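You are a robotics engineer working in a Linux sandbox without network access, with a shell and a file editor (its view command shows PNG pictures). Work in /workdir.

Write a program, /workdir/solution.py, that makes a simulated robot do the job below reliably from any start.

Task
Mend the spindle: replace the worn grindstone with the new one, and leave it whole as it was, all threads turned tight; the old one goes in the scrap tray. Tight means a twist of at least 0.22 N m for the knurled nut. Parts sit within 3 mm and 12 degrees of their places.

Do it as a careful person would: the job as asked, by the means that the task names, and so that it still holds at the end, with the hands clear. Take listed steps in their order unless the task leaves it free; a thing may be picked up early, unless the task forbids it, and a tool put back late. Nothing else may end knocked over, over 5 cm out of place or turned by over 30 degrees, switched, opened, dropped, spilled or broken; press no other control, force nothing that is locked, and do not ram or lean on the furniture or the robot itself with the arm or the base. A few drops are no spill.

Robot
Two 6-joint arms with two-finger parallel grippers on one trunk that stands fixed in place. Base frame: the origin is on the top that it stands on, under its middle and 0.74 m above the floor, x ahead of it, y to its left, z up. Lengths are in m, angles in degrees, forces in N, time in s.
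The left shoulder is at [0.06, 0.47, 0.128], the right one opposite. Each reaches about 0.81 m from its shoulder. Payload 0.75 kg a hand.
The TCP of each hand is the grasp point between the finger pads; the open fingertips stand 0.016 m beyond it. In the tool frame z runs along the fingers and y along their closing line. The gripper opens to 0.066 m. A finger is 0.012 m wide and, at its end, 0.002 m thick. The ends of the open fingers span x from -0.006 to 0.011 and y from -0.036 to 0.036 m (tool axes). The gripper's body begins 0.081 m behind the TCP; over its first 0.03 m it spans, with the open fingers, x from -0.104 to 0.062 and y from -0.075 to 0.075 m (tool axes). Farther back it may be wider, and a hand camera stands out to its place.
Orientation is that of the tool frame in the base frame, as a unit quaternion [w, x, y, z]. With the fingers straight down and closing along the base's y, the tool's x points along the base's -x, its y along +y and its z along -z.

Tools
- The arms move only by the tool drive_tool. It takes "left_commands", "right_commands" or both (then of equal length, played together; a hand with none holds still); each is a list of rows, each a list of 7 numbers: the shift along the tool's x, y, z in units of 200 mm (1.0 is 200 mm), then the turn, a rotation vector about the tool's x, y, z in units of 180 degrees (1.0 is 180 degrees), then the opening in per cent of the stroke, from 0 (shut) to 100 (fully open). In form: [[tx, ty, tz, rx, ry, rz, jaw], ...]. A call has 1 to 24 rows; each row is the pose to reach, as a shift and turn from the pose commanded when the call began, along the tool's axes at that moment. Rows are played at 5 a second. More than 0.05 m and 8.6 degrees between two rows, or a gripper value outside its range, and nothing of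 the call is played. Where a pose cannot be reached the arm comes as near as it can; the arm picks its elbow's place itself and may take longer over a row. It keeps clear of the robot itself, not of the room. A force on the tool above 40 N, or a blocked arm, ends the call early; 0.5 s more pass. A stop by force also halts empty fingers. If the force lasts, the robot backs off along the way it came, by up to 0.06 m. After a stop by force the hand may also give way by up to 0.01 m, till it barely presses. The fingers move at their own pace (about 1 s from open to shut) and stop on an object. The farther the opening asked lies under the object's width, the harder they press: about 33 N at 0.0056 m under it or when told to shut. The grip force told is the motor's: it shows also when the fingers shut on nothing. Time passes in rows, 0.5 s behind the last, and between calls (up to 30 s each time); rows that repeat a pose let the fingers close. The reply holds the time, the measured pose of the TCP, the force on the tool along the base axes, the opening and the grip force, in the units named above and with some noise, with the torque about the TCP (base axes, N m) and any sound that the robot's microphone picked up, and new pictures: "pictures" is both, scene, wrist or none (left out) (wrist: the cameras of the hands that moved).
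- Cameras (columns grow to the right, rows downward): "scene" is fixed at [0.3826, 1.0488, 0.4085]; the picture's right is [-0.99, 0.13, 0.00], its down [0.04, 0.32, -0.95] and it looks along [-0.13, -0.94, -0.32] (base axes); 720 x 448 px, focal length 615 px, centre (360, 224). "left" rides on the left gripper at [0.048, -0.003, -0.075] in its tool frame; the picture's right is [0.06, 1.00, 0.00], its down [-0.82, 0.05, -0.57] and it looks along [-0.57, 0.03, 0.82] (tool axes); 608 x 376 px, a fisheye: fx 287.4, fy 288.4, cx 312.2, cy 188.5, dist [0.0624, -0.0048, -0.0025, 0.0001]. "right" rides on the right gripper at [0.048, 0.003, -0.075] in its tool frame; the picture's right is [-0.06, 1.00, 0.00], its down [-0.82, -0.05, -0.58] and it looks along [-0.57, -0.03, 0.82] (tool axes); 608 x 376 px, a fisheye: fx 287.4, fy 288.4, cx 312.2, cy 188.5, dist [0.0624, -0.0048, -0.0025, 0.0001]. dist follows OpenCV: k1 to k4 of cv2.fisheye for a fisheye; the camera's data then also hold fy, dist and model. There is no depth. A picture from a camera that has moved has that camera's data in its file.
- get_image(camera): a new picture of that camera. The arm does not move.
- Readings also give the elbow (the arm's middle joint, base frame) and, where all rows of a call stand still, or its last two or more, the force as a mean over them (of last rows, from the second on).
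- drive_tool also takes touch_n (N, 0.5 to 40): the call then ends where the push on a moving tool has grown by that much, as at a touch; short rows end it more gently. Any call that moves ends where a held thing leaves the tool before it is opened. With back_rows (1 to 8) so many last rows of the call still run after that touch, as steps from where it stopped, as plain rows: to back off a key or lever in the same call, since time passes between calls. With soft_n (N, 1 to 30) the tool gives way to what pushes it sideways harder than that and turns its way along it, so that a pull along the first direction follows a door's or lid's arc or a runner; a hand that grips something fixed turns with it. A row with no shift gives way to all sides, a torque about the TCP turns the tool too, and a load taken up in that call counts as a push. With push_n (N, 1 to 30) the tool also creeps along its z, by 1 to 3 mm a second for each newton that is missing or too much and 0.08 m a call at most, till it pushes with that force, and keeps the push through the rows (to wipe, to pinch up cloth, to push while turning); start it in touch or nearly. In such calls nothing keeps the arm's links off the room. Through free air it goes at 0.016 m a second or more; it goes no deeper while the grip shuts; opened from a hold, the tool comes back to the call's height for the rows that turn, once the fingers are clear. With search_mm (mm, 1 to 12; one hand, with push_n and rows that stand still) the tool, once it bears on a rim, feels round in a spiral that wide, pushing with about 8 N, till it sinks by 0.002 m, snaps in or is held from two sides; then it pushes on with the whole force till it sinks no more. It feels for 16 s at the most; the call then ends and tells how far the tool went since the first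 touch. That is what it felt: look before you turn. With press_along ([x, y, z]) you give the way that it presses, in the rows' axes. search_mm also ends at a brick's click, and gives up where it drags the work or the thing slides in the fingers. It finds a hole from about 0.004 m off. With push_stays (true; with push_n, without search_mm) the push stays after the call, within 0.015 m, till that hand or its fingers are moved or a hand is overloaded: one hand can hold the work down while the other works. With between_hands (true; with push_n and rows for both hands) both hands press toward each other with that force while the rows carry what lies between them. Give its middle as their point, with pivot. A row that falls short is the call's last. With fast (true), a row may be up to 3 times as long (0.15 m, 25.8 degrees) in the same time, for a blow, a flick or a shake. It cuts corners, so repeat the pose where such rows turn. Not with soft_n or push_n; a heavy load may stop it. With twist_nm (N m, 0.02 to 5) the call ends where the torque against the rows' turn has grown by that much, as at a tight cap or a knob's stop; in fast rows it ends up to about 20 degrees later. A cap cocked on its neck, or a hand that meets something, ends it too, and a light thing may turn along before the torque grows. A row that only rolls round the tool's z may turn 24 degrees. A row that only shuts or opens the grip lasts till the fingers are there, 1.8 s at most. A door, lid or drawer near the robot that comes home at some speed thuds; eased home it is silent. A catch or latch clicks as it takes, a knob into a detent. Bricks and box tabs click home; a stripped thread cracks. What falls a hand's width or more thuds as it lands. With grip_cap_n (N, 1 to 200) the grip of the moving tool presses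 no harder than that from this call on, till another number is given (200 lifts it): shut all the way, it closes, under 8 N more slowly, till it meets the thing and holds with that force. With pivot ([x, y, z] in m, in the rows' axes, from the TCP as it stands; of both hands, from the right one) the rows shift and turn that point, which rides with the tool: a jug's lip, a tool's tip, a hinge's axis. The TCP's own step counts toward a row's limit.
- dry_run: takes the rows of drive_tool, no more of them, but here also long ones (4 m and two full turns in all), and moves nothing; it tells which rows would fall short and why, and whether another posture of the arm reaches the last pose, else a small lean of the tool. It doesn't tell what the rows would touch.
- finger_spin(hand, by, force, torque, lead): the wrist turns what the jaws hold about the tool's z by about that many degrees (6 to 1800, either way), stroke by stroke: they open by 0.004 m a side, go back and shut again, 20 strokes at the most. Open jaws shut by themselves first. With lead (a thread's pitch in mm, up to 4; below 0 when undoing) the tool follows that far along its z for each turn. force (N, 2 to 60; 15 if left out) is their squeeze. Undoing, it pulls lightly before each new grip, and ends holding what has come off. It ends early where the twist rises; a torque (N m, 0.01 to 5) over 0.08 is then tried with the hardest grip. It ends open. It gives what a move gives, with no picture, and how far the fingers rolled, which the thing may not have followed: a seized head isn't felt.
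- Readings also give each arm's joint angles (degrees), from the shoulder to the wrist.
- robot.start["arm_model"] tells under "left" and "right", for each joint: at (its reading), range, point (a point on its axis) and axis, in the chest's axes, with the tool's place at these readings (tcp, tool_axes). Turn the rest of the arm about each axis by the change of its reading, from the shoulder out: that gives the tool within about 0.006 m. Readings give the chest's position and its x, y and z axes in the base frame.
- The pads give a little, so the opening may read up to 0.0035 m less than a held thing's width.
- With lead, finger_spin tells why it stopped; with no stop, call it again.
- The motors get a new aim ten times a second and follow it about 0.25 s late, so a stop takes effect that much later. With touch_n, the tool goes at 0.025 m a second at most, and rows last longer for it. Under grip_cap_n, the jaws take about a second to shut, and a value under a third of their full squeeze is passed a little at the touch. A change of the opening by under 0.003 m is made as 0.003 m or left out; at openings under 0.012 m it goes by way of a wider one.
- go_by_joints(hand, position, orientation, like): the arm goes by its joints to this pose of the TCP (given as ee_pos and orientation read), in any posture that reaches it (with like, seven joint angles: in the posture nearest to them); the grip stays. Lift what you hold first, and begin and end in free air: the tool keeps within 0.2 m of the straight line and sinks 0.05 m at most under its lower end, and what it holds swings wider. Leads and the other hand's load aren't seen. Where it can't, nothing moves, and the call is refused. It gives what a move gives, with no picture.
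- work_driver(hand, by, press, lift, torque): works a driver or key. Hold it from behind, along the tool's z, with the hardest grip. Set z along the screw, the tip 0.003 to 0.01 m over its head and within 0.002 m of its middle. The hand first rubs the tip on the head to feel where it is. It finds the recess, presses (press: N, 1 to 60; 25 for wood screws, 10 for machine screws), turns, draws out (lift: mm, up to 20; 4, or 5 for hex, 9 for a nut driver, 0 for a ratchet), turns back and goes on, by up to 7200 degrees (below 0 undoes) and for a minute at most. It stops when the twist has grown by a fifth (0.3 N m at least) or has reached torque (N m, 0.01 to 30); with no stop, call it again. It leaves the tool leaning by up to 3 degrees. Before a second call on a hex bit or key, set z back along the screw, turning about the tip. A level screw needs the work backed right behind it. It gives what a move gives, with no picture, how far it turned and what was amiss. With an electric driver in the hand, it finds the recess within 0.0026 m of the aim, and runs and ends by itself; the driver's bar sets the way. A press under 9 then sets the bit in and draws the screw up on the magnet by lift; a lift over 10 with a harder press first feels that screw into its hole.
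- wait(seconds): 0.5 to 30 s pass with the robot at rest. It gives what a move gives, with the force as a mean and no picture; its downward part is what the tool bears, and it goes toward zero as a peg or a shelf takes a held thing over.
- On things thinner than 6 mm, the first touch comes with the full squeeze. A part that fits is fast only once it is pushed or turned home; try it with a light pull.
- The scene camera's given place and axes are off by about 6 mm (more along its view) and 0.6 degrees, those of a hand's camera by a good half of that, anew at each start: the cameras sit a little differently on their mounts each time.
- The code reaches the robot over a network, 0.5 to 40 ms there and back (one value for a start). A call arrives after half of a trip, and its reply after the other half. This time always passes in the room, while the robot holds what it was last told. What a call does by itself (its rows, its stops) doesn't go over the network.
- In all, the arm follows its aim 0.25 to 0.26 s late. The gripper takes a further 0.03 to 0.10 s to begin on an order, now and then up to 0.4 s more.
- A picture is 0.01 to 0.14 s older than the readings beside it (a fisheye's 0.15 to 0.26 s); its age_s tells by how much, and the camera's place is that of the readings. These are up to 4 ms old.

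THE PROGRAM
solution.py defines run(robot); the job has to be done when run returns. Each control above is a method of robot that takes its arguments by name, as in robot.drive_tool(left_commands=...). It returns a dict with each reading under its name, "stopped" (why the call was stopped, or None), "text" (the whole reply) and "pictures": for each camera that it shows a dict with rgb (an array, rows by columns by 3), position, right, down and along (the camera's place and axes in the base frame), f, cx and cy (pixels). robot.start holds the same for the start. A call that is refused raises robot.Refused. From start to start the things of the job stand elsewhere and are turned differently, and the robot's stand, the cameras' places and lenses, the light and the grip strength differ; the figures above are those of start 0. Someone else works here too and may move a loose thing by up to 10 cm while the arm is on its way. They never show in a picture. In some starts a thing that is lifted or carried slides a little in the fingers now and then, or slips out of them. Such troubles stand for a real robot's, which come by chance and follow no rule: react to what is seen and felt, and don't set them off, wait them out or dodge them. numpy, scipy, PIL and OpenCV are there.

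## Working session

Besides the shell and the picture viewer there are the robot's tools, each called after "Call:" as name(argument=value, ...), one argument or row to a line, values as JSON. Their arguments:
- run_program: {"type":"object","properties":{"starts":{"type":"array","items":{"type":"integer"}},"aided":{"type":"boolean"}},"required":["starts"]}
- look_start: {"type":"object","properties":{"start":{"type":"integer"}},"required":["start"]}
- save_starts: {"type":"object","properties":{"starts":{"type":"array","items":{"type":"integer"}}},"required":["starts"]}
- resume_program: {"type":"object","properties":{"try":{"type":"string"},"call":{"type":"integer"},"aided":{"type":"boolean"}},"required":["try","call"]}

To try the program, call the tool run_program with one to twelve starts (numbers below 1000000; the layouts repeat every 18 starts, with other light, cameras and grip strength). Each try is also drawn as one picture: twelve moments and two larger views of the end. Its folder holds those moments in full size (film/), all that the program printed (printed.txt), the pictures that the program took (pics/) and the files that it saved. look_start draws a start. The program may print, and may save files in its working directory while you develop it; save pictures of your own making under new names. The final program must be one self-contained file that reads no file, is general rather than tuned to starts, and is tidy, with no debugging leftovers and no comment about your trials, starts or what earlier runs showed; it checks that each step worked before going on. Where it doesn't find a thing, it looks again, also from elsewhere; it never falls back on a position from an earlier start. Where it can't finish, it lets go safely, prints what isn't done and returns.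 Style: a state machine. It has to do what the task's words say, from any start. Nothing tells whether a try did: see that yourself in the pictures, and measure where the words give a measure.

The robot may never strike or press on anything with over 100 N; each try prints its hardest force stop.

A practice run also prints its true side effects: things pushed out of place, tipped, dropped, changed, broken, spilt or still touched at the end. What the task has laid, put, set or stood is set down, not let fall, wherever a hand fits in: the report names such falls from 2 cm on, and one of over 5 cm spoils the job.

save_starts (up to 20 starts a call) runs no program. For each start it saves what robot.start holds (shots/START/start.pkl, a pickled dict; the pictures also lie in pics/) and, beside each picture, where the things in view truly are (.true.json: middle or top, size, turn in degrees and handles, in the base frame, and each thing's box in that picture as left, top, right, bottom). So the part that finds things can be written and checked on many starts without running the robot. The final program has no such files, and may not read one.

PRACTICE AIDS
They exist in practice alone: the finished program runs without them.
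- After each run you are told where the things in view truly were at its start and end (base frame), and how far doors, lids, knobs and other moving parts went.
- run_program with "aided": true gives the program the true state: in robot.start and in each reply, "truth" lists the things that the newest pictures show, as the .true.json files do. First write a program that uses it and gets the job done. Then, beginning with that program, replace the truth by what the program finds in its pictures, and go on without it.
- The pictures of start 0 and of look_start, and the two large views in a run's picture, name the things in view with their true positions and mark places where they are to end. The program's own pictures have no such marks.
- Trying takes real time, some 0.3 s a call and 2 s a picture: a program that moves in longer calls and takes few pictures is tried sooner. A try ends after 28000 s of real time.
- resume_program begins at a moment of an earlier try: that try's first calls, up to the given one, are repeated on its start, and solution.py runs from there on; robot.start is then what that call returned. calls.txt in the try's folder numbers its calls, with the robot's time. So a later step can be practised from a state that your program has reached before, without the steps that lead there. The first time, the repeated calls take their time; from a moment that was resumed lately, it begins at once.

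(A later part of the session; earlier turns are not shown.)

```bash
cd /workdir && cat dev/src/d_arm.py dev/src/e_room.py
```

```text
# ---------------------------------------------------------------------------------------- arm

ROW_TURN = 8.0                  # the most that a plain row may turn
SWING_INWARD = 76.7             # farther toward the middle, the arm would meet the trunk
PLAY = np.radians([0.3, 0.7, 0.75, 0.25, 0.4, 0.15])    # lost motion where a joint reverses


class Arm:
    """One arm.  Its poses are true ones: the readings corrected by the learnt joint offsets."""

    def __init__(self, robot, side):
        self.robot, self.side, self.reading = robot, side, robot.start
        self.sign = 1 if side == 'left' else -1
        model = robot.start['arm_model'][side]
        self.shoulder = np.add(robot.start['chest position'], model['point'][1])
        self.limits = np.radians(np.delete(model['range'], 2, axis=0))
        self.limits[0] = np.sort(self.sign * np.radians([-SWING_INWARD, 100]))
        self.limits[2, 0] = ELBOW_BEND + np.radians(12)
        self.rest_pose = hand_pose([0.3, 0.42 * self.sign, 0.325], 0, 0)
        self.given_mount = inverse(self.read_pose()) @ camera_pose(robot.start['pictures'][side])
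        self.mount = self.given_mount
        self.tint = camera_tint(robot.start['pictures'][side])
        self.offsets = np.zeros(6)
        self.aim = self.read_joints()
        self.slack = np.zeros(6)    # where each joint's aim stands within its play
        self.opening = FULL_OPENING
        self.load = None            # the part in the hand
        self.hold = np.eye(4)       # and its pose in the tool frame

    def read(self, name):
        return self.reading[f'{self.side}_{name}']

    def read_pose(self):
        w, x, y, z = self.read('orientation')
        return frame(Rotation.from_quat([x, y, z, w]).as_matrix(), np.array(self.read('ee_pos')))

    def read_joints(self):
        return joints_of(self.shoulder, self.read_pose())

    def pose(self):
        return pose_of(self.shoulder, self.read_joints() + self.offsets)

    def height(self):
        return self.pose()[2, 3]

    def twist(self):
        """The torque on the tool about its own axis."""
        return np.dot(self.read('ft_torque'), self.read_pose()[:3, 2])

    def joints_for(self, pose):
        return joints_of(self.shoulder, pose) - self.offsets

    def leeway(self, q):
        """Degrees to the nearest joint limit."""
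        return np.degrees(np.minimum(q - self.limits[:, 0], self.limits[:, 1] - q).min(axis=-1))

    def drive(self, aims, **options):
        """Play a row for each set of joint aims.  Returns whether a twist or a hole ended it."""
        poses = pose_of(self.shoulder, np.asarray(aims))
        while len(poses):
            base = inverse(pose_of(self.shoulder, self.aim))
            steps = np.array([step_of(base @ pose) for pose in poses[:24]])
            steps = steps[np.cumsum(np.linalg.norm(steps[:, :3], axis=1) > 2.8) == 0]
            rows = np.c_[steps[:, 3:] / 0.2, steps[:, :3] / np.pi,
                         np.full(len(steps), 100 * self.opening / FULL_OPENING)]
            options[f'{self.side}_commands'] = rows.tolist()
            self.reading = self.robot.drive_tool(**options)
            end, poses = poses[len(steps) - 1], poses[len(steps):]
            stop, miss = self.reading['stopped'], np.linalg.norm((self.read_pose() - end)[:3, 3])
            if not stop and 'out of reach' in self.reading['text'] and miss > 0.025:
                stop = 'out of reach'
            if stop:
                self.aim, self.slack = self.read_joints(), np.zeros(6)
                if 'torque grew' in stop or 'it sank' in stop:
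                    return True
                raise Setback(f'the {self.side} arm did not get there: {stop}')
            self.aim = joints_of(self.shoulder, end)
        return False

    def follow(self, path, pace=0.035, turn=ROW_TURN, rest=0, **options):
        """Make the joints read as a path says, by `pace` metres and `turn` degrees a row.

        The aims lead by as much as the joints trail now, and take up the play at reversals."""
        trail, corners = self.aim - self.slack - self.read_joints(), [self.aim]
        for q, change in zip(path, np.diff(np.vstack([self.read_joints(), path]), axis=0)):
            moves = abs(change) > np.radians(0.08)
            self.slack = np.where(moves, np.sign(change) * PLAY / 2, self.slack)
            corners.append(q + trail + self.slack)
        fine = np.linspace(corners[:-1], corners[1:], 12, axis=1).reshape(-1, 6)
        poses = pose_of(self.shoulder, fine)
        shifts = np.linalg.norm(np.diff(poses[:, :3, 3], axis=0), axis=1)
        turns = angle_between(poses[:-1], poses[1:])
        time = np.r_[0, np.cumsum(np.maximum(shifts / pace, turns / turn) + 1e-9)]
        moments = np.linspace(0, time[-1], int(np.ceil(time[-1])) + 1)[1:]
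        rows = np.array([np.interp(moments, time, joint) for joint in fine.T]).T
        if turn > ROW_TURN:
            options['fast'] = True
        return self.drive(np.r_[rows, np.tile(rows[-1], (rest, 1))], **options)

    def move(self, rise, degrees=0.0, axis=np.zeros(3), **options):
        """Raise the tool, and turn it about the vertical through the point `axis`."""
        count = int(max(abs(rise) / 0.01, abs(degrees) / 8)) + 1
        share = np.arange(1, count + 1) / count
        change = upright(axis + np.outer(share, rise * UP), share * degrees) @ upright(-axis)
        path = self.joints_for(change @ self.pose())
        if self.leeway(path).min() < min(0, self.leeway(self.read_joints()) - 0.5):
            raise Setback(f'the {self.side} arm is at the end of its reach')
        return self.follow(path, **options)

    def steer(self, pose):
        """One step toward a pose nearby."""
        self.follow([0.2 * self.read_joints() + 0.8 * self.joints_for(pose)], pace=0.01)

    def settle(self, pose):
        """Come down to a pose from just above it, till the tool is well centred there."""
        for attempt in range(5):
            for height in (0.01, 0.004, -0.001):
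                self.steer(raised(pose, height))
            if distance(self.pose()[:3, 3], pose[:3, 3]) < 0.0007 + 0.0002 * attempt:
                return

    def push(self):
        """The upward force on the tool."""
        return self.read('wrist_force')[2]

    def sink(self, pose, depth):
        """One step down, staying over a pose."""
        self.steer(raised(pose, self.height() - pose[2, 3] - depth))

    def lower(self, pose, push=5.0):
        """Go on down to a pose in short steps.  Returns whether something holds the tool up.

        That shows as a rise of the force by about `push`, or by less if the step falls short."""
        forces = [1.5]
        for _ in range(60):
            height, aim = self.height(), self.aim
            step = min(height - pose[2, 3] + 0.0005, 0.005)
            if step < 0.0017:
                break
            self.sink(pose, step)
            share = np.clip((height - self.height()) / (0.8 * step), 0, 1)
            if self.push() - max(np.median(forces), 1) > push * (0.6 + share):
                self.drive([aim + share * (self.aim - aim)])
                return True
            forces.append(self.push())
        return False

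    def feel_for_hole(self):
        """Rub the load round on what holds it up.  Returns whether it sank in."""
        height, down = self.height(), -self.read_pose()[2, :3]
        self.drive([self.aim] * 2, push_n=7, search_mm=3, press_along=down.tolist())
        return height - self.height() > 0.003

    def press(self, pose, force):
        """Press down at a pose and ease off again.  Returns whether a snap was heard."""
        aim, slack, snapped = self.aim, self.slack, False
        for _ in range(25):
            self.sink(pose, 0.0025 if self.push() < force - 10 else 0.0017)
            snapped = 'snap' in str(self.reading.get('heard'))
            if snapped or self.push() > force:
                break
        self.drive([aim])
        self.slack = slack
        return snapped

    def comes_up(self, pull):
        """Pull lightly at what the fingers grip, and ease off again if it stays."""
        aim, slack, height = self.aim, self.slack, self.height()
        for _ in range(5):
            self.move(0.003)
            if self.height() - height > 0.0035:
                return True
            if -self.push() > pull:
                break
        self.drive([aim])
        self.slack = slack
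        return False

    def set_fingers(self, opening):
        self.opening = opening
        self.drive([self.aim] * 2)

    def grips(self, part):
        return self.opening == 0 and -0.004 < self.read('width') - part.width < 0.0025

    def place_photo(self, photo):
        photo.pose = pose_of(self.shoulder, photo.joints + self.offsets) @ self.mount
        return photo

    def photo_of(self, picture):
        photo = Photo(picture, self.mount, self.tint)
        mask_fingers(photo, self.read('width'))
        photo.joints = joints_of(self.shoulder, camera_pose(picture) @ inverse(self.given_mount))
        return self.place_photo(photo)

    def picture(self):
        return self.robot.get_image(camera=self.side)['pictures'][self.side]

    def photo(self):
        return self.photo_of(self.picture())

    def fit_mount(self, pictures):
        """Find how the camera sits on the hand from the outline of the open fingers."""
        brightest = np.max([picture['rgb'] for picture in pictures], axis=0)
        photo = Photo(dict(pictures[0], rgb=brightest), self.given_mount)
        fit = align(photo, finger_outline(), np.eye(4), spread(0.25, 0.003), 28, pieces=2)
        if fit.quality() < 0.7:
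            raise Setback(f'the {self.side} camera does not show the fingertips')
        self.mount = inverse(fit.pose) @ self.given_mount


class Calibration:
    """Kalman filter for the arms' joint offsets and the spindle's pose, fed with its pictures."""

    def __init__(self, arms, guard):
        self.arms, self.guard = arms, guard
        self.state = np.zeros(15)
        self.cov = np.diag(np.r_[np.radians([0.8, 0.8, 1, 2, 2, 3.5] * 2), 0.04, 0.04, 0.2] ** 2)
        self.last_joints = {}

    def spindle(self, state=None):
        x, y, yaw = (self.state if state is None else state)[12:]
        return upright([x, y, 0], np.degrees(yaw))

    def learn(self, arm, photo, near):
        """Take in a photo that may show the guarded spindle near a point.  Returns if it did."""
        guesses = part_guesses(arm.place_photo(photo), self.guard, near, 0.09, 1)
        if not guesses or guesses[0][0] < 0.15:
            return False
        guess = plate_guess(photo, guesses[0][1][:3, 3] * [1, 1, 0])
        if not self.last_joints:
            self.state[12:] = *guess[:2, 3], np.radians(heading(guess[:3, 0]))
        own = 6 * self.arms.index(arm) + np.arange(6)
        cov = self.cov.copy()
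        moved = np.linalg.norm(photo.joints - self.last_joints.get(arm, photo.joints))
        cov[own, own] += np.radians(0.02 + 0.15 * moved) ** 2

        def seen(state):
            camera = pose_of(arm.shoulder, photo.joints + state[own]) @ arm.mount
            return inverse(camera) @ self.spindle(state)

        slope = np.array([step_of(inverse(seen(self.state)) @ seen(self.state + d)) / 1e-5
                          for d in 1e-5 * np.eye(15)]).T
        prior = slope @ cov @ slope.T + spread(0.05, 0.0002)
        pose = self.spindle()
        start = min((step_of(inverse(pose) @ guess @ upright(np.zeros(3), yaw))
                     for yaw in (0, 180)), key=np.linalg.norm)
        outline = spindle_outline(photo, pose @ nudge(start), self.guard)
        fit = align(photo, outline, pose, prior, search=10, start=start)
        if fit.quality() < 0.55 or fit.match.sum() < 80:
            return False
        gain = cov @ slope.T @ np.linalg.inv(prior)
        self.state = self.state + gain @ fit.step
        self.cov = cov - gain @ (prior - fit.cov) @ gain.T
        self.last_joints[arm] = photo.joints
        for k, each in enumerate(self.arms):
            each.offsets = self.state[6 * k:6 * k + 6]
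        return True


# --------------------------------------------------------------------------------------- room

YAWS = np.arange(-180, 180, 10)
LEANS = np.arange(-20, 41, 5)
LINK_RADIUS = 0.035
STOREY = 0.01                       # the step in which heights of ways are tried
BERTH = 0.028                       # the gap that is kept on the way
CLEAR_HEIGHT = SHAFT_TOP + 0.021    # of a carried part's foot over the spindle


@dataclass
class Block:
    """An obstacle: an upright box with rounded corners, or a wedge with its ridge along x."""
    pose: np.ndarray
    radius: float
    top: float
    half: tuple = (0, 0)
    ridge: float = None         # where the wedge is highest, along y

    def gap(self, x, y, z):
        (cos, sin, _), (x0, y0, z0) = self.pose[:3, 0].tolist(), self.pose[:3, 3].tolist()
        x, y, z = x - x0, y - y0, z - z0
        wide, deep = x, y
        if any(self.half):
            x, y = cos * x + sin * y, cos * y - sin * x
            wide, deep = np.maximum(abs(x) - self.half[0], 0), np.maximum(abs(y) - self.half[1], 0)
        gap = np.maximum(np.sqrt(wide * wide + deep * deep) - self.radius, z - self.top)
        for side in (-1, 1) if self.ridge else ():
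            run, rise = self.half[1] - side * self.ridge, self.top
            beyond = (side * rise * (y - self.ridge) + run * (z - rise)) / np.hypot(run, rise)
            gap = np.maximum(gap, beyond - self.radius)
        return gap

    def hull(self, margin):
        rings = [circle(self.radius + margin, z, 12, corner)[:, :3]
                 for corner in CORNERS * self.half for z in (0, min(self.top, 0.2))]
        return apply(self.pose, np.vstack(rings))


def arm_spheres(arm, q, opening):
    """Middles and radii of spheres that cover the hand and the arm."""
    fingers = [(PAD_MIDDLE, side * (opening / 2 + out), z, radius) for side in (-1, 1)
               for out, z, radius in ((0.002, 0.01, 0.006), (0.007, -0.008, 0.01),
                                      (0.012, -0.03, 0.017), (0.018, -0.06, 0.026))]
    body = [(x, y, -0.101, 0.022) for x in (-0.085, -0.02, 0.045) for y in (-0.056, 0, 0.056)]
    back = [(x, y, -0.15, 0.04) for x in (-0.065, 0.035) for y in (-0.035, 0.035)]
    hand = np.array(fingers + body + back + [(0.06, 0, -0.085, 0.028), (0, 0, -WRIST_TO_TCP, 0.05)])
    middles = apply(pose_of(arm.shoulder, q), hand[:, :3])
    wrist, elbow = middles[..., -1:, :], elbow_of(arm.shoulder, q)[..., None, :]
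    links = (elbow + np.c_[[0, 0.25, 0.5, 0.75]] * (wrist - elbow),
             elbow + np.c_[[0.2, 0.4]] * (arm.shoulder - elbow))
    return np.concatenate([middles, *links], axis=-2), np.r_[hand[:, 3], [LINK_RADIUS] * 6]


class Room:
    """What is known to stand on the table, and how the arms keep clear of it."""

    def __init__(self, arms, parts):
        self.arms, self.parts = arms, parts
        self.spindle = self.tray = self.leaflet = None
        self.ground = LEAFLET_TOP - 0.01    # the hands stay above this till the leaflet is placed
        self.spots = np.zeros((0, 3))       # on bare table

    def stack(self):
        return [part for part in self.parts if part.place == 'spindle']

    def seat(self, part):
        return self.spindle[:3, 3] + part.seat * UP

    def blocks(self, ignoring=()):
        blocks = [Block(np.eye(4), 0.05, 1.0)]
        for arm in self.arms:
            base = upright(arm.shoulder * [1, 1, 0])
            blocks += [Block(base, 0.1, 0.02), Block(base, 0.075, 0.18)]
        if self.spindle is not None:
            blocks += [Block(self.spindle, 0, 0.015, PLATE_HALF),
                       Block(self.spindle, COLUMN_RADIUS, COLUMN_TOP),
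                       Block(self.spindle, 0.008, SHAFT_TOP),
                       Block(self.spindle @ upright([*REST_MIDDLE, 0]), 0, REST_TOP, REST_HALF)]
        if self.tray is not None and 'tray' not in ignoring:
            blocks.append(Block(self.tray, 0, TRAY_RIM, TRAY_HALF))
        if self.leaflet is not None:
            ridge = LEAFLET_TOP / LEAFLET_SLOPE - LEAFLET_HALF[1]
            blocks.append(Block(self.leaflet, 0.005, LEAFLET_TOP, LEAFLET_HALF, ridge))
        for part in self.parts:
            if part.place not in ('hand', 'lost') and part not in ignoring:
                blocks += [Block(part.pose, radius, top) for radius, top in part.tiers]
        return blocks

    def gaps(self, points, ignoring=()):
        x, y, z = np.moveaxis(points, -1, 0).astype(np.float32, order='C')
        return np.min([block.gap(x, y, z) for block in self.blocks(ignoring)], axis=0)

    def arm_gaps(self, arm, q, opening, ignoring=()):
        middles, radii = arm_spheres(arm, q + arm.offsets, opening)
        over_ground = middles[..., 2] + 0.005 - np.where(radii == LINK_RADIUS, 0, self.ground)
        return np.minimum(self.gaps(middles, ignoring), over_ground) - radii, radii

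    def cost(self, arm, poses, opening=FULL_OPENING, ignoring=()):
        """How awkward tool poses are; infinite where the arm cannot take them."""
        q = arm.joints_for(poses)
        leeway, cost = arm.leeway(q), np.full(poses.shape[:-2], np.inf)
        within = leeway > 1.4
        gaps, radii = self.arm_gaps(arm, q[within], opening, ignoring)
        cramped = (np.maximum(1 - gaps / np.minimum(2 * radii, 0.04), 0) ** 2).sum(axis=-1)
        cost[within] = np.where(gaps.min(axis=-1) > 0, cramped, np.inf)
        return cost + np.maximum(1 - leeway / 6, 0) ** 2 + 0.3 * (q[..., 5] / np.pi) ** 2

    def handling_cost(self, arm, part, poses, foot):
        """The cost of holding a part that stands at `foot`, and of lifting it from there."""
        ignoring = [part]
        if distance(foot, self.spindle[:3, 3]) < 0.02:
            ignoring += self.stack()
        if distance(foot, self.tray[:3, 3]) < TRAY_HALF[1]:
            ignoring.append('tray')
        lean = np.degrees(np.arcsin(poses[..., 2, 0]))
        return ((lean / np.where(lean < 0, 12, 22)) ** 2
                + self.cost(arm, poses, part.opening, ignoring)
                + self.cost(arm, raised(poses, CLEAR_HEIGHT - foot[2]), part.width, ignoring))

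    def clearance(self, arm, q):
        """The least gap that the arm and its load keep, for each set of joint angles."""
        gap = self.arm_gaps(arm, q, arm.read('width'))[0].min(axis=-1)
        if arm.load:
            points = apply(pose_of(arm.shoulder, q + arm.offsets) @ arm.hold, arm.load.hull())
            gap = np.minimum(gap, np.minimum(self.gaps(points), points[..., 2]).min(axis=-1))
        return gap

    def kept_low(self, arm, across, first, last):
        """A way across, sunk as far as there is room, from `first` to `last` storeys below it."""
        drops = STOREY * np.arange(max(first, last) + 1)
        q = arm.joints_for(raised(pose_of(arm.shoulder, across + arm.offsets), -drops[:, None]))
        free = (self.clearance(arm, q[1:]) > BERTH) & (arm.leeway(q[1:]) > 1)
        depth = np.r_[first, np.cumprod(free, axis=0).sum(axis=0)[1:-1], last]
        levels = np.r_[first, np.minimum(depth[:-1], depth[1:]), last]
        return np.vstack([q[np.linspace(a, b, abs(b - a) + 1, dtype=int), k]
                          for k, (a, b) in enumerate(zip(levels, levels[1:]))])

    def travel(self, arm, pose):
        """Take an arm up as far as needed, across, and down to a pose.  A load is kept low."""
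        columns, routes, enough = [], [], 0.018 if arm.load else BERTH
        for end in (arm.pose(), pose):
            q = arm.joints_for(raised(end, np.arange(0, 0.4, STOREY)))
            leeway = arm.leeway(q)
            columns.append((end[2, 3], q[np.cumsum(leeway < min(0.8, leeway[0] - 0.1)) == 0]))
        for level in np.arange(0, 0.42, STOREY):
            up, down = (q[:1 + max(0, round((level - z) / STOREY))] for z, q in columns)
            across = np.linspace(up[-1], down[-1], 40)
            gap = self.clearance(arm, across).min()
            routes.append((min(gap, enough) - 0.02 * level, gap, up, across, down))
            if gap > enough:
                break
        _, gap, up, across, down = max(routes, key=lambda route: route[0])
        if gap < 0.004:
            raise Setback(f'the {arm.side} arm finds no free way')
        if arm.load:
            arm.follow(self.kept_low(arm, across, len(up) - 1, len(down) - 1), pace=0.022, rest=2)
            return
        if len(up) > 1:
            arm.follow(up[1:], pace=0.02)
        arm.follow(np.r_[across[1:], down[::-1]], rest=2)
```

```bash
cd /workdir && sed -n 1,345p dev/src/f_job.py
```

```text
# ---------------------------------------------------------------------------------------- job

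PITCH = 0.00175
THREAD_LENGTH = 0.01            # how far above its seat the nut leaves the thread
TIGHT, FIRM = 0.26, 0.33        # N m as read: what is enough, and what is aimed for
SNAP_FORCE = 35.0               # the hardest press on the guard, N
SETBACKS = 6                    # so often a state may fail
SURVEY = (([0.38, 0.37, 0.32], -15, 0), ([0.27, 0.25, 0.32], -20, 0), ([0.2, 0.2, 0.36], 35, 30),
          ([0.15, 0.2, 0.32], -15, 18), ([0.2, 0.3, 0.32], -70, 12))    # left TCP, yaw and lean
SIGHTS = np.array([[-0.04, 0, 0.18], [-0.055, 0, 0.24], [-0.065, 0, 0.28]])     # in the tool frame
SIGHTS_PAST_LOAD = np.array([[-0.01, side * 0.15, z] for side in (-1, 1) for z in (0.17, 0.22)])


class State(Enum):
    SURVEY = 'find the spindle, the tray and the new stone'
    GAUGE = 'measure where they stand'
    GUARD_OFF = 'take off the guard'
    NUT_OFF = 'unscrew the nut'
    FLANGE_OFF = 'take off the flange'
    WORN_OUT = 'put the worn stone in the scrap tray'
    NEW_IN = 'fit the new stone'
    FLANGE_ON = 'fit the flange'
    NUT_ON = 'start the nut on its thread'
    NUT_DOWN = 'run the nut down'
    NUT_TIGHT = 'tighten the nut'
    GUARD_ON = 'fit the guard'
    CHECK = 'check that all is in place'
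    DONE = 'done'


def cheapest(costs):
    """Index of the least of an array of costs."""
    if not np.isfinite(costs).any():
        raise Setback('no pose within reach is clear of the things around')
    return np.unravel_index(np.argmin(costs), np.shape(costs))


class Job:
    """The state machine.  Each state is a method, which may name a state to go back to."""

    def __init__(self, robot):
        self.robot = robot
        self.arms = [Arm(robot, 'left'), Arm(robot, 'right')]
        self.parts = spindle_parts()
        self.worn, self.flange, self.nut, self.guard, self.new = self.parts
        self.room = Room(self.arms, self.parts)
        self.worker = self.arms[0]      # the arm that is nearer to the spindle
        self.gauged = []                # the arms whose joint offsets have been learnt
        self.views = []                 # (arm, photo) of the survey
        self.stroke = (0, 0)            # the yaws between which the hand turns the nut
        self.nut_lean = 0
        self.setbacks = dict.fromkeys(State, 0)
        self.state = State.SURVEY

    def run(self):
        order = list(State)
        while self.state is not State.DONE and self.setbacks[self.state] < SETBACKS:
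            state = self.state
            try:
                self.state = getattr(self, state.name.lower())() or order[order.index(state) + 1]
            except (Setback, self.robot.Refused) as trouble:
                print(f'Trouble while trying to {state.value}: {trouble}')
                self.attempt(self.recover)
            self.setbacks[state] += order.index(self.state) <= order.index(state)
        if self.state is not State.DONE:
            print('Not done:', '; '.join(s.value for s in order[order.index(self.state):-1]))
        self.leave()

    def attempt(self, action, *arguments):
        try:
            action(*arguments)
        except (Setback, self.robot.Refused) as trouble:
            print(f'Trouble: {trouble}')

    def recover(self):
        """Note what has been dropped, and free the hands that carry nothing."""
        for arm in self.arms:
            if arm.load:
                arm.set_fingers(0)
                if not arm.grips(arm.load):
                    part, arm.load = arm.load, None
                    part.place, part.foot = 'lost', (arm.pose() @ arm.hold)[:3, 3] * [1, 1, 0]
            if not arm.load and arm.opening < FULL_OPENING:
                arm.set_fingers(FULL_OPENING)

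    def leave(self):
        """Set down whatever is held, and take both hands out of the way."""
        self.attempt(self.recover)
        for arm in self.arms:
            if arm.load:
                self.attempt(self.park, arm, 'table')
            if arm.load:
                self.attempt(arm.lower, raised(arm.pose(), -(arm.pose() @ arm.hold)[2, 3] - 0.01))
                self.attempt(self.let_go, arm, 'table')
        for arm in self.arms:
            self.attempt(self.retire, arm)

    # ------------------------------------------------------------------------------- states

    def survey(self):
        self.views = []
        shift = 0.02 * (self.setbacks[State.SURVEY] + self.setbacks[State.GAUGE])
        for arm in self.arms:
            pictures = []
            for (x, y, z), yaw, lean in SURVEY:
                point = [x + shift, (y + shift * np.sin(130 * shift)) * arm.sign, z]
                self.go(arm, hand_pose(point, (yaw + 300 * shift) * arm.sign, lean))
                pictures.append(arm.picture())
            arm.fit_mount(pictures)
            self.views += [(arm, arm.photo_of(picture)) for picture in pictures]
        for part, height in ((self.guard, PLATE_TOP), (self.new, 0)):
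            guesses = [guess for _, photo in self.views for guess in part_guesses(
                photo, part, photo.pose[:3, 3] * [1, 1, 0] + [0.05, 0, height], 0.4, 1)]
            scores, feet = [score for score, _ in guesses], [pose[:3, 3] for _, pose in guesses]
            if max(scores, default=0) < 0.2:
                raise Setback(f'the {part.name} was not seen')
            support = [np.dot(scores, distance(feet, foot) < 0.04) for foot in feet]
            part.foot = feet[np.argmax(np.add(support, scores))]
        self.new.place = 'table'
        self.place_tray([photo for _, photo in self.views], [0.3, 0], 0.55)

    def gauge(self):
        room, guard = self.room, self.guard
        self.worker = min(self.arms, key=lambda arm: distance(arm.shoulder, guard.foot))
        helper = next(arm for arm in self.arms if arm is not self.worker)
        calibration, looks = Calibration(self.arms, guard), []
        for arm, slant in ((helper, 25), (self.worker, 30), (self.worker, 12)):
            point, side = guard.foot + 0.05 * UP, 70 * self.setbacks[State.GAUGE] + arm.sign * 110
            if arm is helper and self.look_costs(arm, point, slant, side)[1].min() > 5:
                continue
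            photo = self.look_at(arm, point, slant, side)
            if calibration.learn(arm, photo, guard.foot):
                guard.foot = calibration.spindle()[:3, 3] + PLATE_TOP * UP
                looks = looks or [v for v in self.views if calibration.learn(*v, guard.foot)]
                looks.append((arm, photo))
            elif arm is self.worker:
                print('The spindle does not show clearly')
                return State.SURVEY if self.setbacks[State.GAUGE] % 2 else State.GAUGE
        self.gauged = list(calibration.last_joints)
        axis, yaw = calibration.spindle()[:3, 3], heading(calibration.spindle()[:3, 0])
        fits = sum(guard_fit(arm.place_photo(photo), guard, axis + PLATE_TOP * UP, [yaw, yaw + 180])
                   for arm, photo in looks)
        guard.yaw = wrapped(yaw + 180 * np.argmax(fits))
        room.spindle = upright(axis, guard.yaw)
        for part in room.stack():
            part.foot = room.seat(part)
        photos = [arm.place_photo(photo) for arm, photo in self.views + looks[-1:]
                  if arm in self.gauged]
        self.place_tray(photos, room.tray[:2, 3], 0.09)
        known = [block.hull(0.012) for block in room.blocks()]
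        room.leaflet, room.ground = find_leaflet(photos, axis, known), 0
        points = grid(np.arange(0, 0.6, 0.005), span(0.5, 0.005))
        bare = blur(bare_table(photos, axis, points), 4) > 0.96
        room.spots = points[::4, ::4][bare[::4, ::4]]
        self.choose_stroke()

    def guard_off(self):
        self.take_off(self.guard)

    def nut_off(self):
        nut = self.nut
        if nut.place == 'lost':
            self.seek(nut)
        if nut.place == 'spindle':
            self.unscrew()
        self.take_off(nut)

    def flange_off(self):
        self.take_off(self.flange)

    def worn_out(self):
        if self.worn.place != 'tray':
            self.let_go(self.bring(self.worn, 'tray'), 'tray')
        self.check_tray()

    def new_in(self):
        self.put_on(self.new)

    def flange_on(self):
        self.put_on(self.flange)

    def nut_on(self):
        arm, nut = self.worker, self.nut
        if nut.place == 'lost':
            self.seek(nut)
        if nut.place == 'spindle':
            self.grip_nut(self.stroke[1])
        else:
            self.bring(nut, 'spindle')
            nut.foot = (arm.pose() @ arm.hold)[:3, 3]
        self.roll_nut(max(self.stroke[0] - self.stroke[1], -200), twist_nm=0.2)
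        if arm.comes_up(10):
            arm.load, nut.place = nut, 'hand'
            arm.move(0.02, pace=0.01)
            raise Setback('the nut has not caught the thread')
        arm.load, nut.place = None, 'spindle'

    def nut_down(self):
        for _ in range(self.most_strokes()):
            near_seat = self.nut_rise() < 0.0015 + PITCH * (self.stroke[1] - self.stroke[0]) / 360
            pace = ROW_TURN if near_seat else self.nut_pace()
            if self.turn_nut(*self.stroke[::-1], turn=pace, twist_nm=0.2):
                if self.nut_rise() < 0.003:
                    return State.NUT_TIGHT
                break
        print('The nut does not come to its seat, and is taken off for a new start')
        self.unscrew()
        return State.NUT_ON

    def nut_tight(self):
        arm, nut = self.worker, self.nut
        self.grip_nut(self.stroke[1])
        at_rest, twist, straining = arm.twist(), 0, 0
        for _ in range(25):
            arm.move(0, -1.2, nut.foot)
            twist = max(twist, at_rest - arm.twist())
            straining += twist > 0.15
            if twist >= FIRM or straining > 7:
                break
        arm.move(0, 1.0, nut.foot)
        arm.set_fingers(nut.opening)
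        if not straining:
            return State.NUT_DOWN
        if twist < TIGHT:
            raise Setback(f'the nut took only {twist:.2f} N m')
        arm.move(nut.bite + 0.025, pace=0.012)

    def guard_on(self):
        self.put_on(self.guard)

    def check(self):
        guard, spindle = self.guard, self.room.spindle
        self.face_guard()
        turned = abs(wrapped(guard.yaw - heading(spindle[:3, 0])))
        if distance(guard.foot, spindle[:3, 3]) > 0.006 or turned > 12:
            print('The guard does not sit in its place')
            self.take(guard, 'spindle')
            return State.GUARD_ON

    # ------------------------------------------------------------------------------ looking

    def go(self, arm, pose):
        for other in self.arms:
            if other is not arm:
                self.retire(other)
        self.room.travel(arm, pose)

    def retire(self, arm):
        if np.linalg.norm((arm.pose() - arm.rest_pose)[:3, 3]) > 0.07:
            self.room.travel(arm, arm.rest_pose)

    def look_costs(self, arm, point, slant=0, side=None):
        """Tool poses that show a point, best from `slant` degrees toward the heading `side`."""
        sights = SIGHTS_PAST_LOAD if arm.load else SIGHTS
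        poses = hand_pose(point, YAWS, np.c_[np.arange(-30, 41, 10)], sights[:, None, None])
        eye = (poses @ arm.mount)[..., :3, 3] - point
        askew = np.degrees(np.arctan2(distance(eye, [0, 0]), eye[..., 2])) - slant
        costs = self.room.cost(arm, poses) + (askew / 20) ** 2 + 2 * np.linalg.norm(eye, axis=-1)
        costs += angle_between(poses, arm.pose()) / 200
        if side is not None:
            costs += (wrapped(heading(eye) - side) / 50) ** 2
        return poses, costs

    def look_at(self, arm, point, slant=0, side=None):
        """Take a photo of a point, with the given arm or else with the one that sees it best."""
        arm = arm or min(self.arms, key=lambda each: self.look_costs(each, point)[1].min()
                         + distance(each.pose()[:3, 3], point))
        if not arm.load and arm.opening < FULL_OPENING:
            arm.set_fingers(FULL_OPENING)
        poses, costs = self.look_costs(arm, point, slant, side)
        self.go(arm, poses[cheapest(costs)])
        return self.check_hold(arm, arm.load) if arm.load else arm.photo()

    def spot(self, photo, part, near, reach):
        """Look for a part in a photo, and note where it stands.  Returns whether it is there."""
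        others = [other.foot for other in self.parts
                  if other is not part and other.place in ('table', 'tray')]
        for score, pose in part_guesses(photo, part, near, reach):
            if score > part.faintest and all(distance(pose[:3, 3], foot) > 0.02 for foot in others):
                pose, quality = fit_part(photo, part, pose, spread(0.1, [0.002, 0.002, 0.003]))
                if quality > 0.52:
                    part.foot = pose[:3, 3]
                    return True
        return False

    def track(self, photo, part):
        """Measure anew where a part is that cannot be far off.  Returns whether it is there."""
        pose, quality = fit_part(photo, part, part.pose, spread(0.1, 0.002), search=12)
        if quality > 0.3:
            part.foot = pose[:3, 3]
        return quality > 0.3

    def seek(self, part):
        """Find a part that is not where it was: look there, then farther and farther around."""
        last, seat = part.foot * [1, 1, 0], self.room.seat(part)
        part.place = 'lost'
        if distance(last, seat) < 0.03:
            part.place, part.foot = 'spindle', seat + THREAD_LENGTH * UP * (part is self.nut)
            if self.track(self.look_at(self.worker, part.foot + part.height * UP, 15), part):
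                return
            part.place, part.foot = 'lost', last
        rings = [circle(r, 0, count)[:, :3] for r, count in ((0, 1), (0.15, 5), (0.3, 9))]
        for point in last + np.vstack(rings):
            if min(self.look_costs(arm, point)[1].min() for arm in self.arms) < 8:
                photo = self.look_at(None, point)
                if self.spot(photo, part, point, 0.2) or self.spot(
                        photo, part, self.room.seat(self.guard), PLATE_HALF[0]):
                    part.place = 'table'
                    return
        raise Setback(f'the {part.name} is not to be seen')

    def place_tray(self, photos, near, reach):
        pose, share = max((find_tray(photo, near, reach) for photo in photos), key=lambda f: f[1])
        if share < 0.5:
            raise Setback('the tray was not seen')
        self.room.tray = pose

    def face_guard(self):
        """Look at the guard's open side, to learn where it stands and how it is turned."""
        guard, yaws = self.guard, np.arange(-180, 180)
        for turn in (50, -50, 130, -130, 0):
            photo = self.look_at(None, guard.foot + 0.05 * UP, 32, guard.yaw - 90 + turn)
            if not self.spot(photo, guard, guard.foot, 0.12):
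                self.seek(guard)
                continue
            fits = guard_fit(photo, guard, guard.foot, yaws)
            best = np.argmax(fits)
            if fits[best] - fits[abs(wrapped(yaws - yaws[best])) > 15].max() > 1.5:
                guard.yaw = yaws[best]
                return
        raise Setback('the open side of the guard does not show')

    def check_hold(self, arm, part):
        """Measure how a part sits between the fingers.  Returns the photo, the part masked."""
        photo, tool = arm.photo(), arm.pose()
        pose, quality = fit_part(photo, part, tool @ arm.hold, spread(0.1, 0.003), search=14)
        tipped, better = fit_part(photo, part, pose, spread([4, 4, 0.1], 0.003), search=8)
        glaring = better > quality + 0.1 and angle_between(tipped, pose) > 8
        if glaring or (part in (self.guard, self.new) and better > quality - 0.03):
            pose, quality = tipped, better
        if quality < 0.3 or not arm.grips(part):
            raise Setback(f'the {part.name} does not sit well in the hand')
        arm.hold = inverse(tool) @ pose
```

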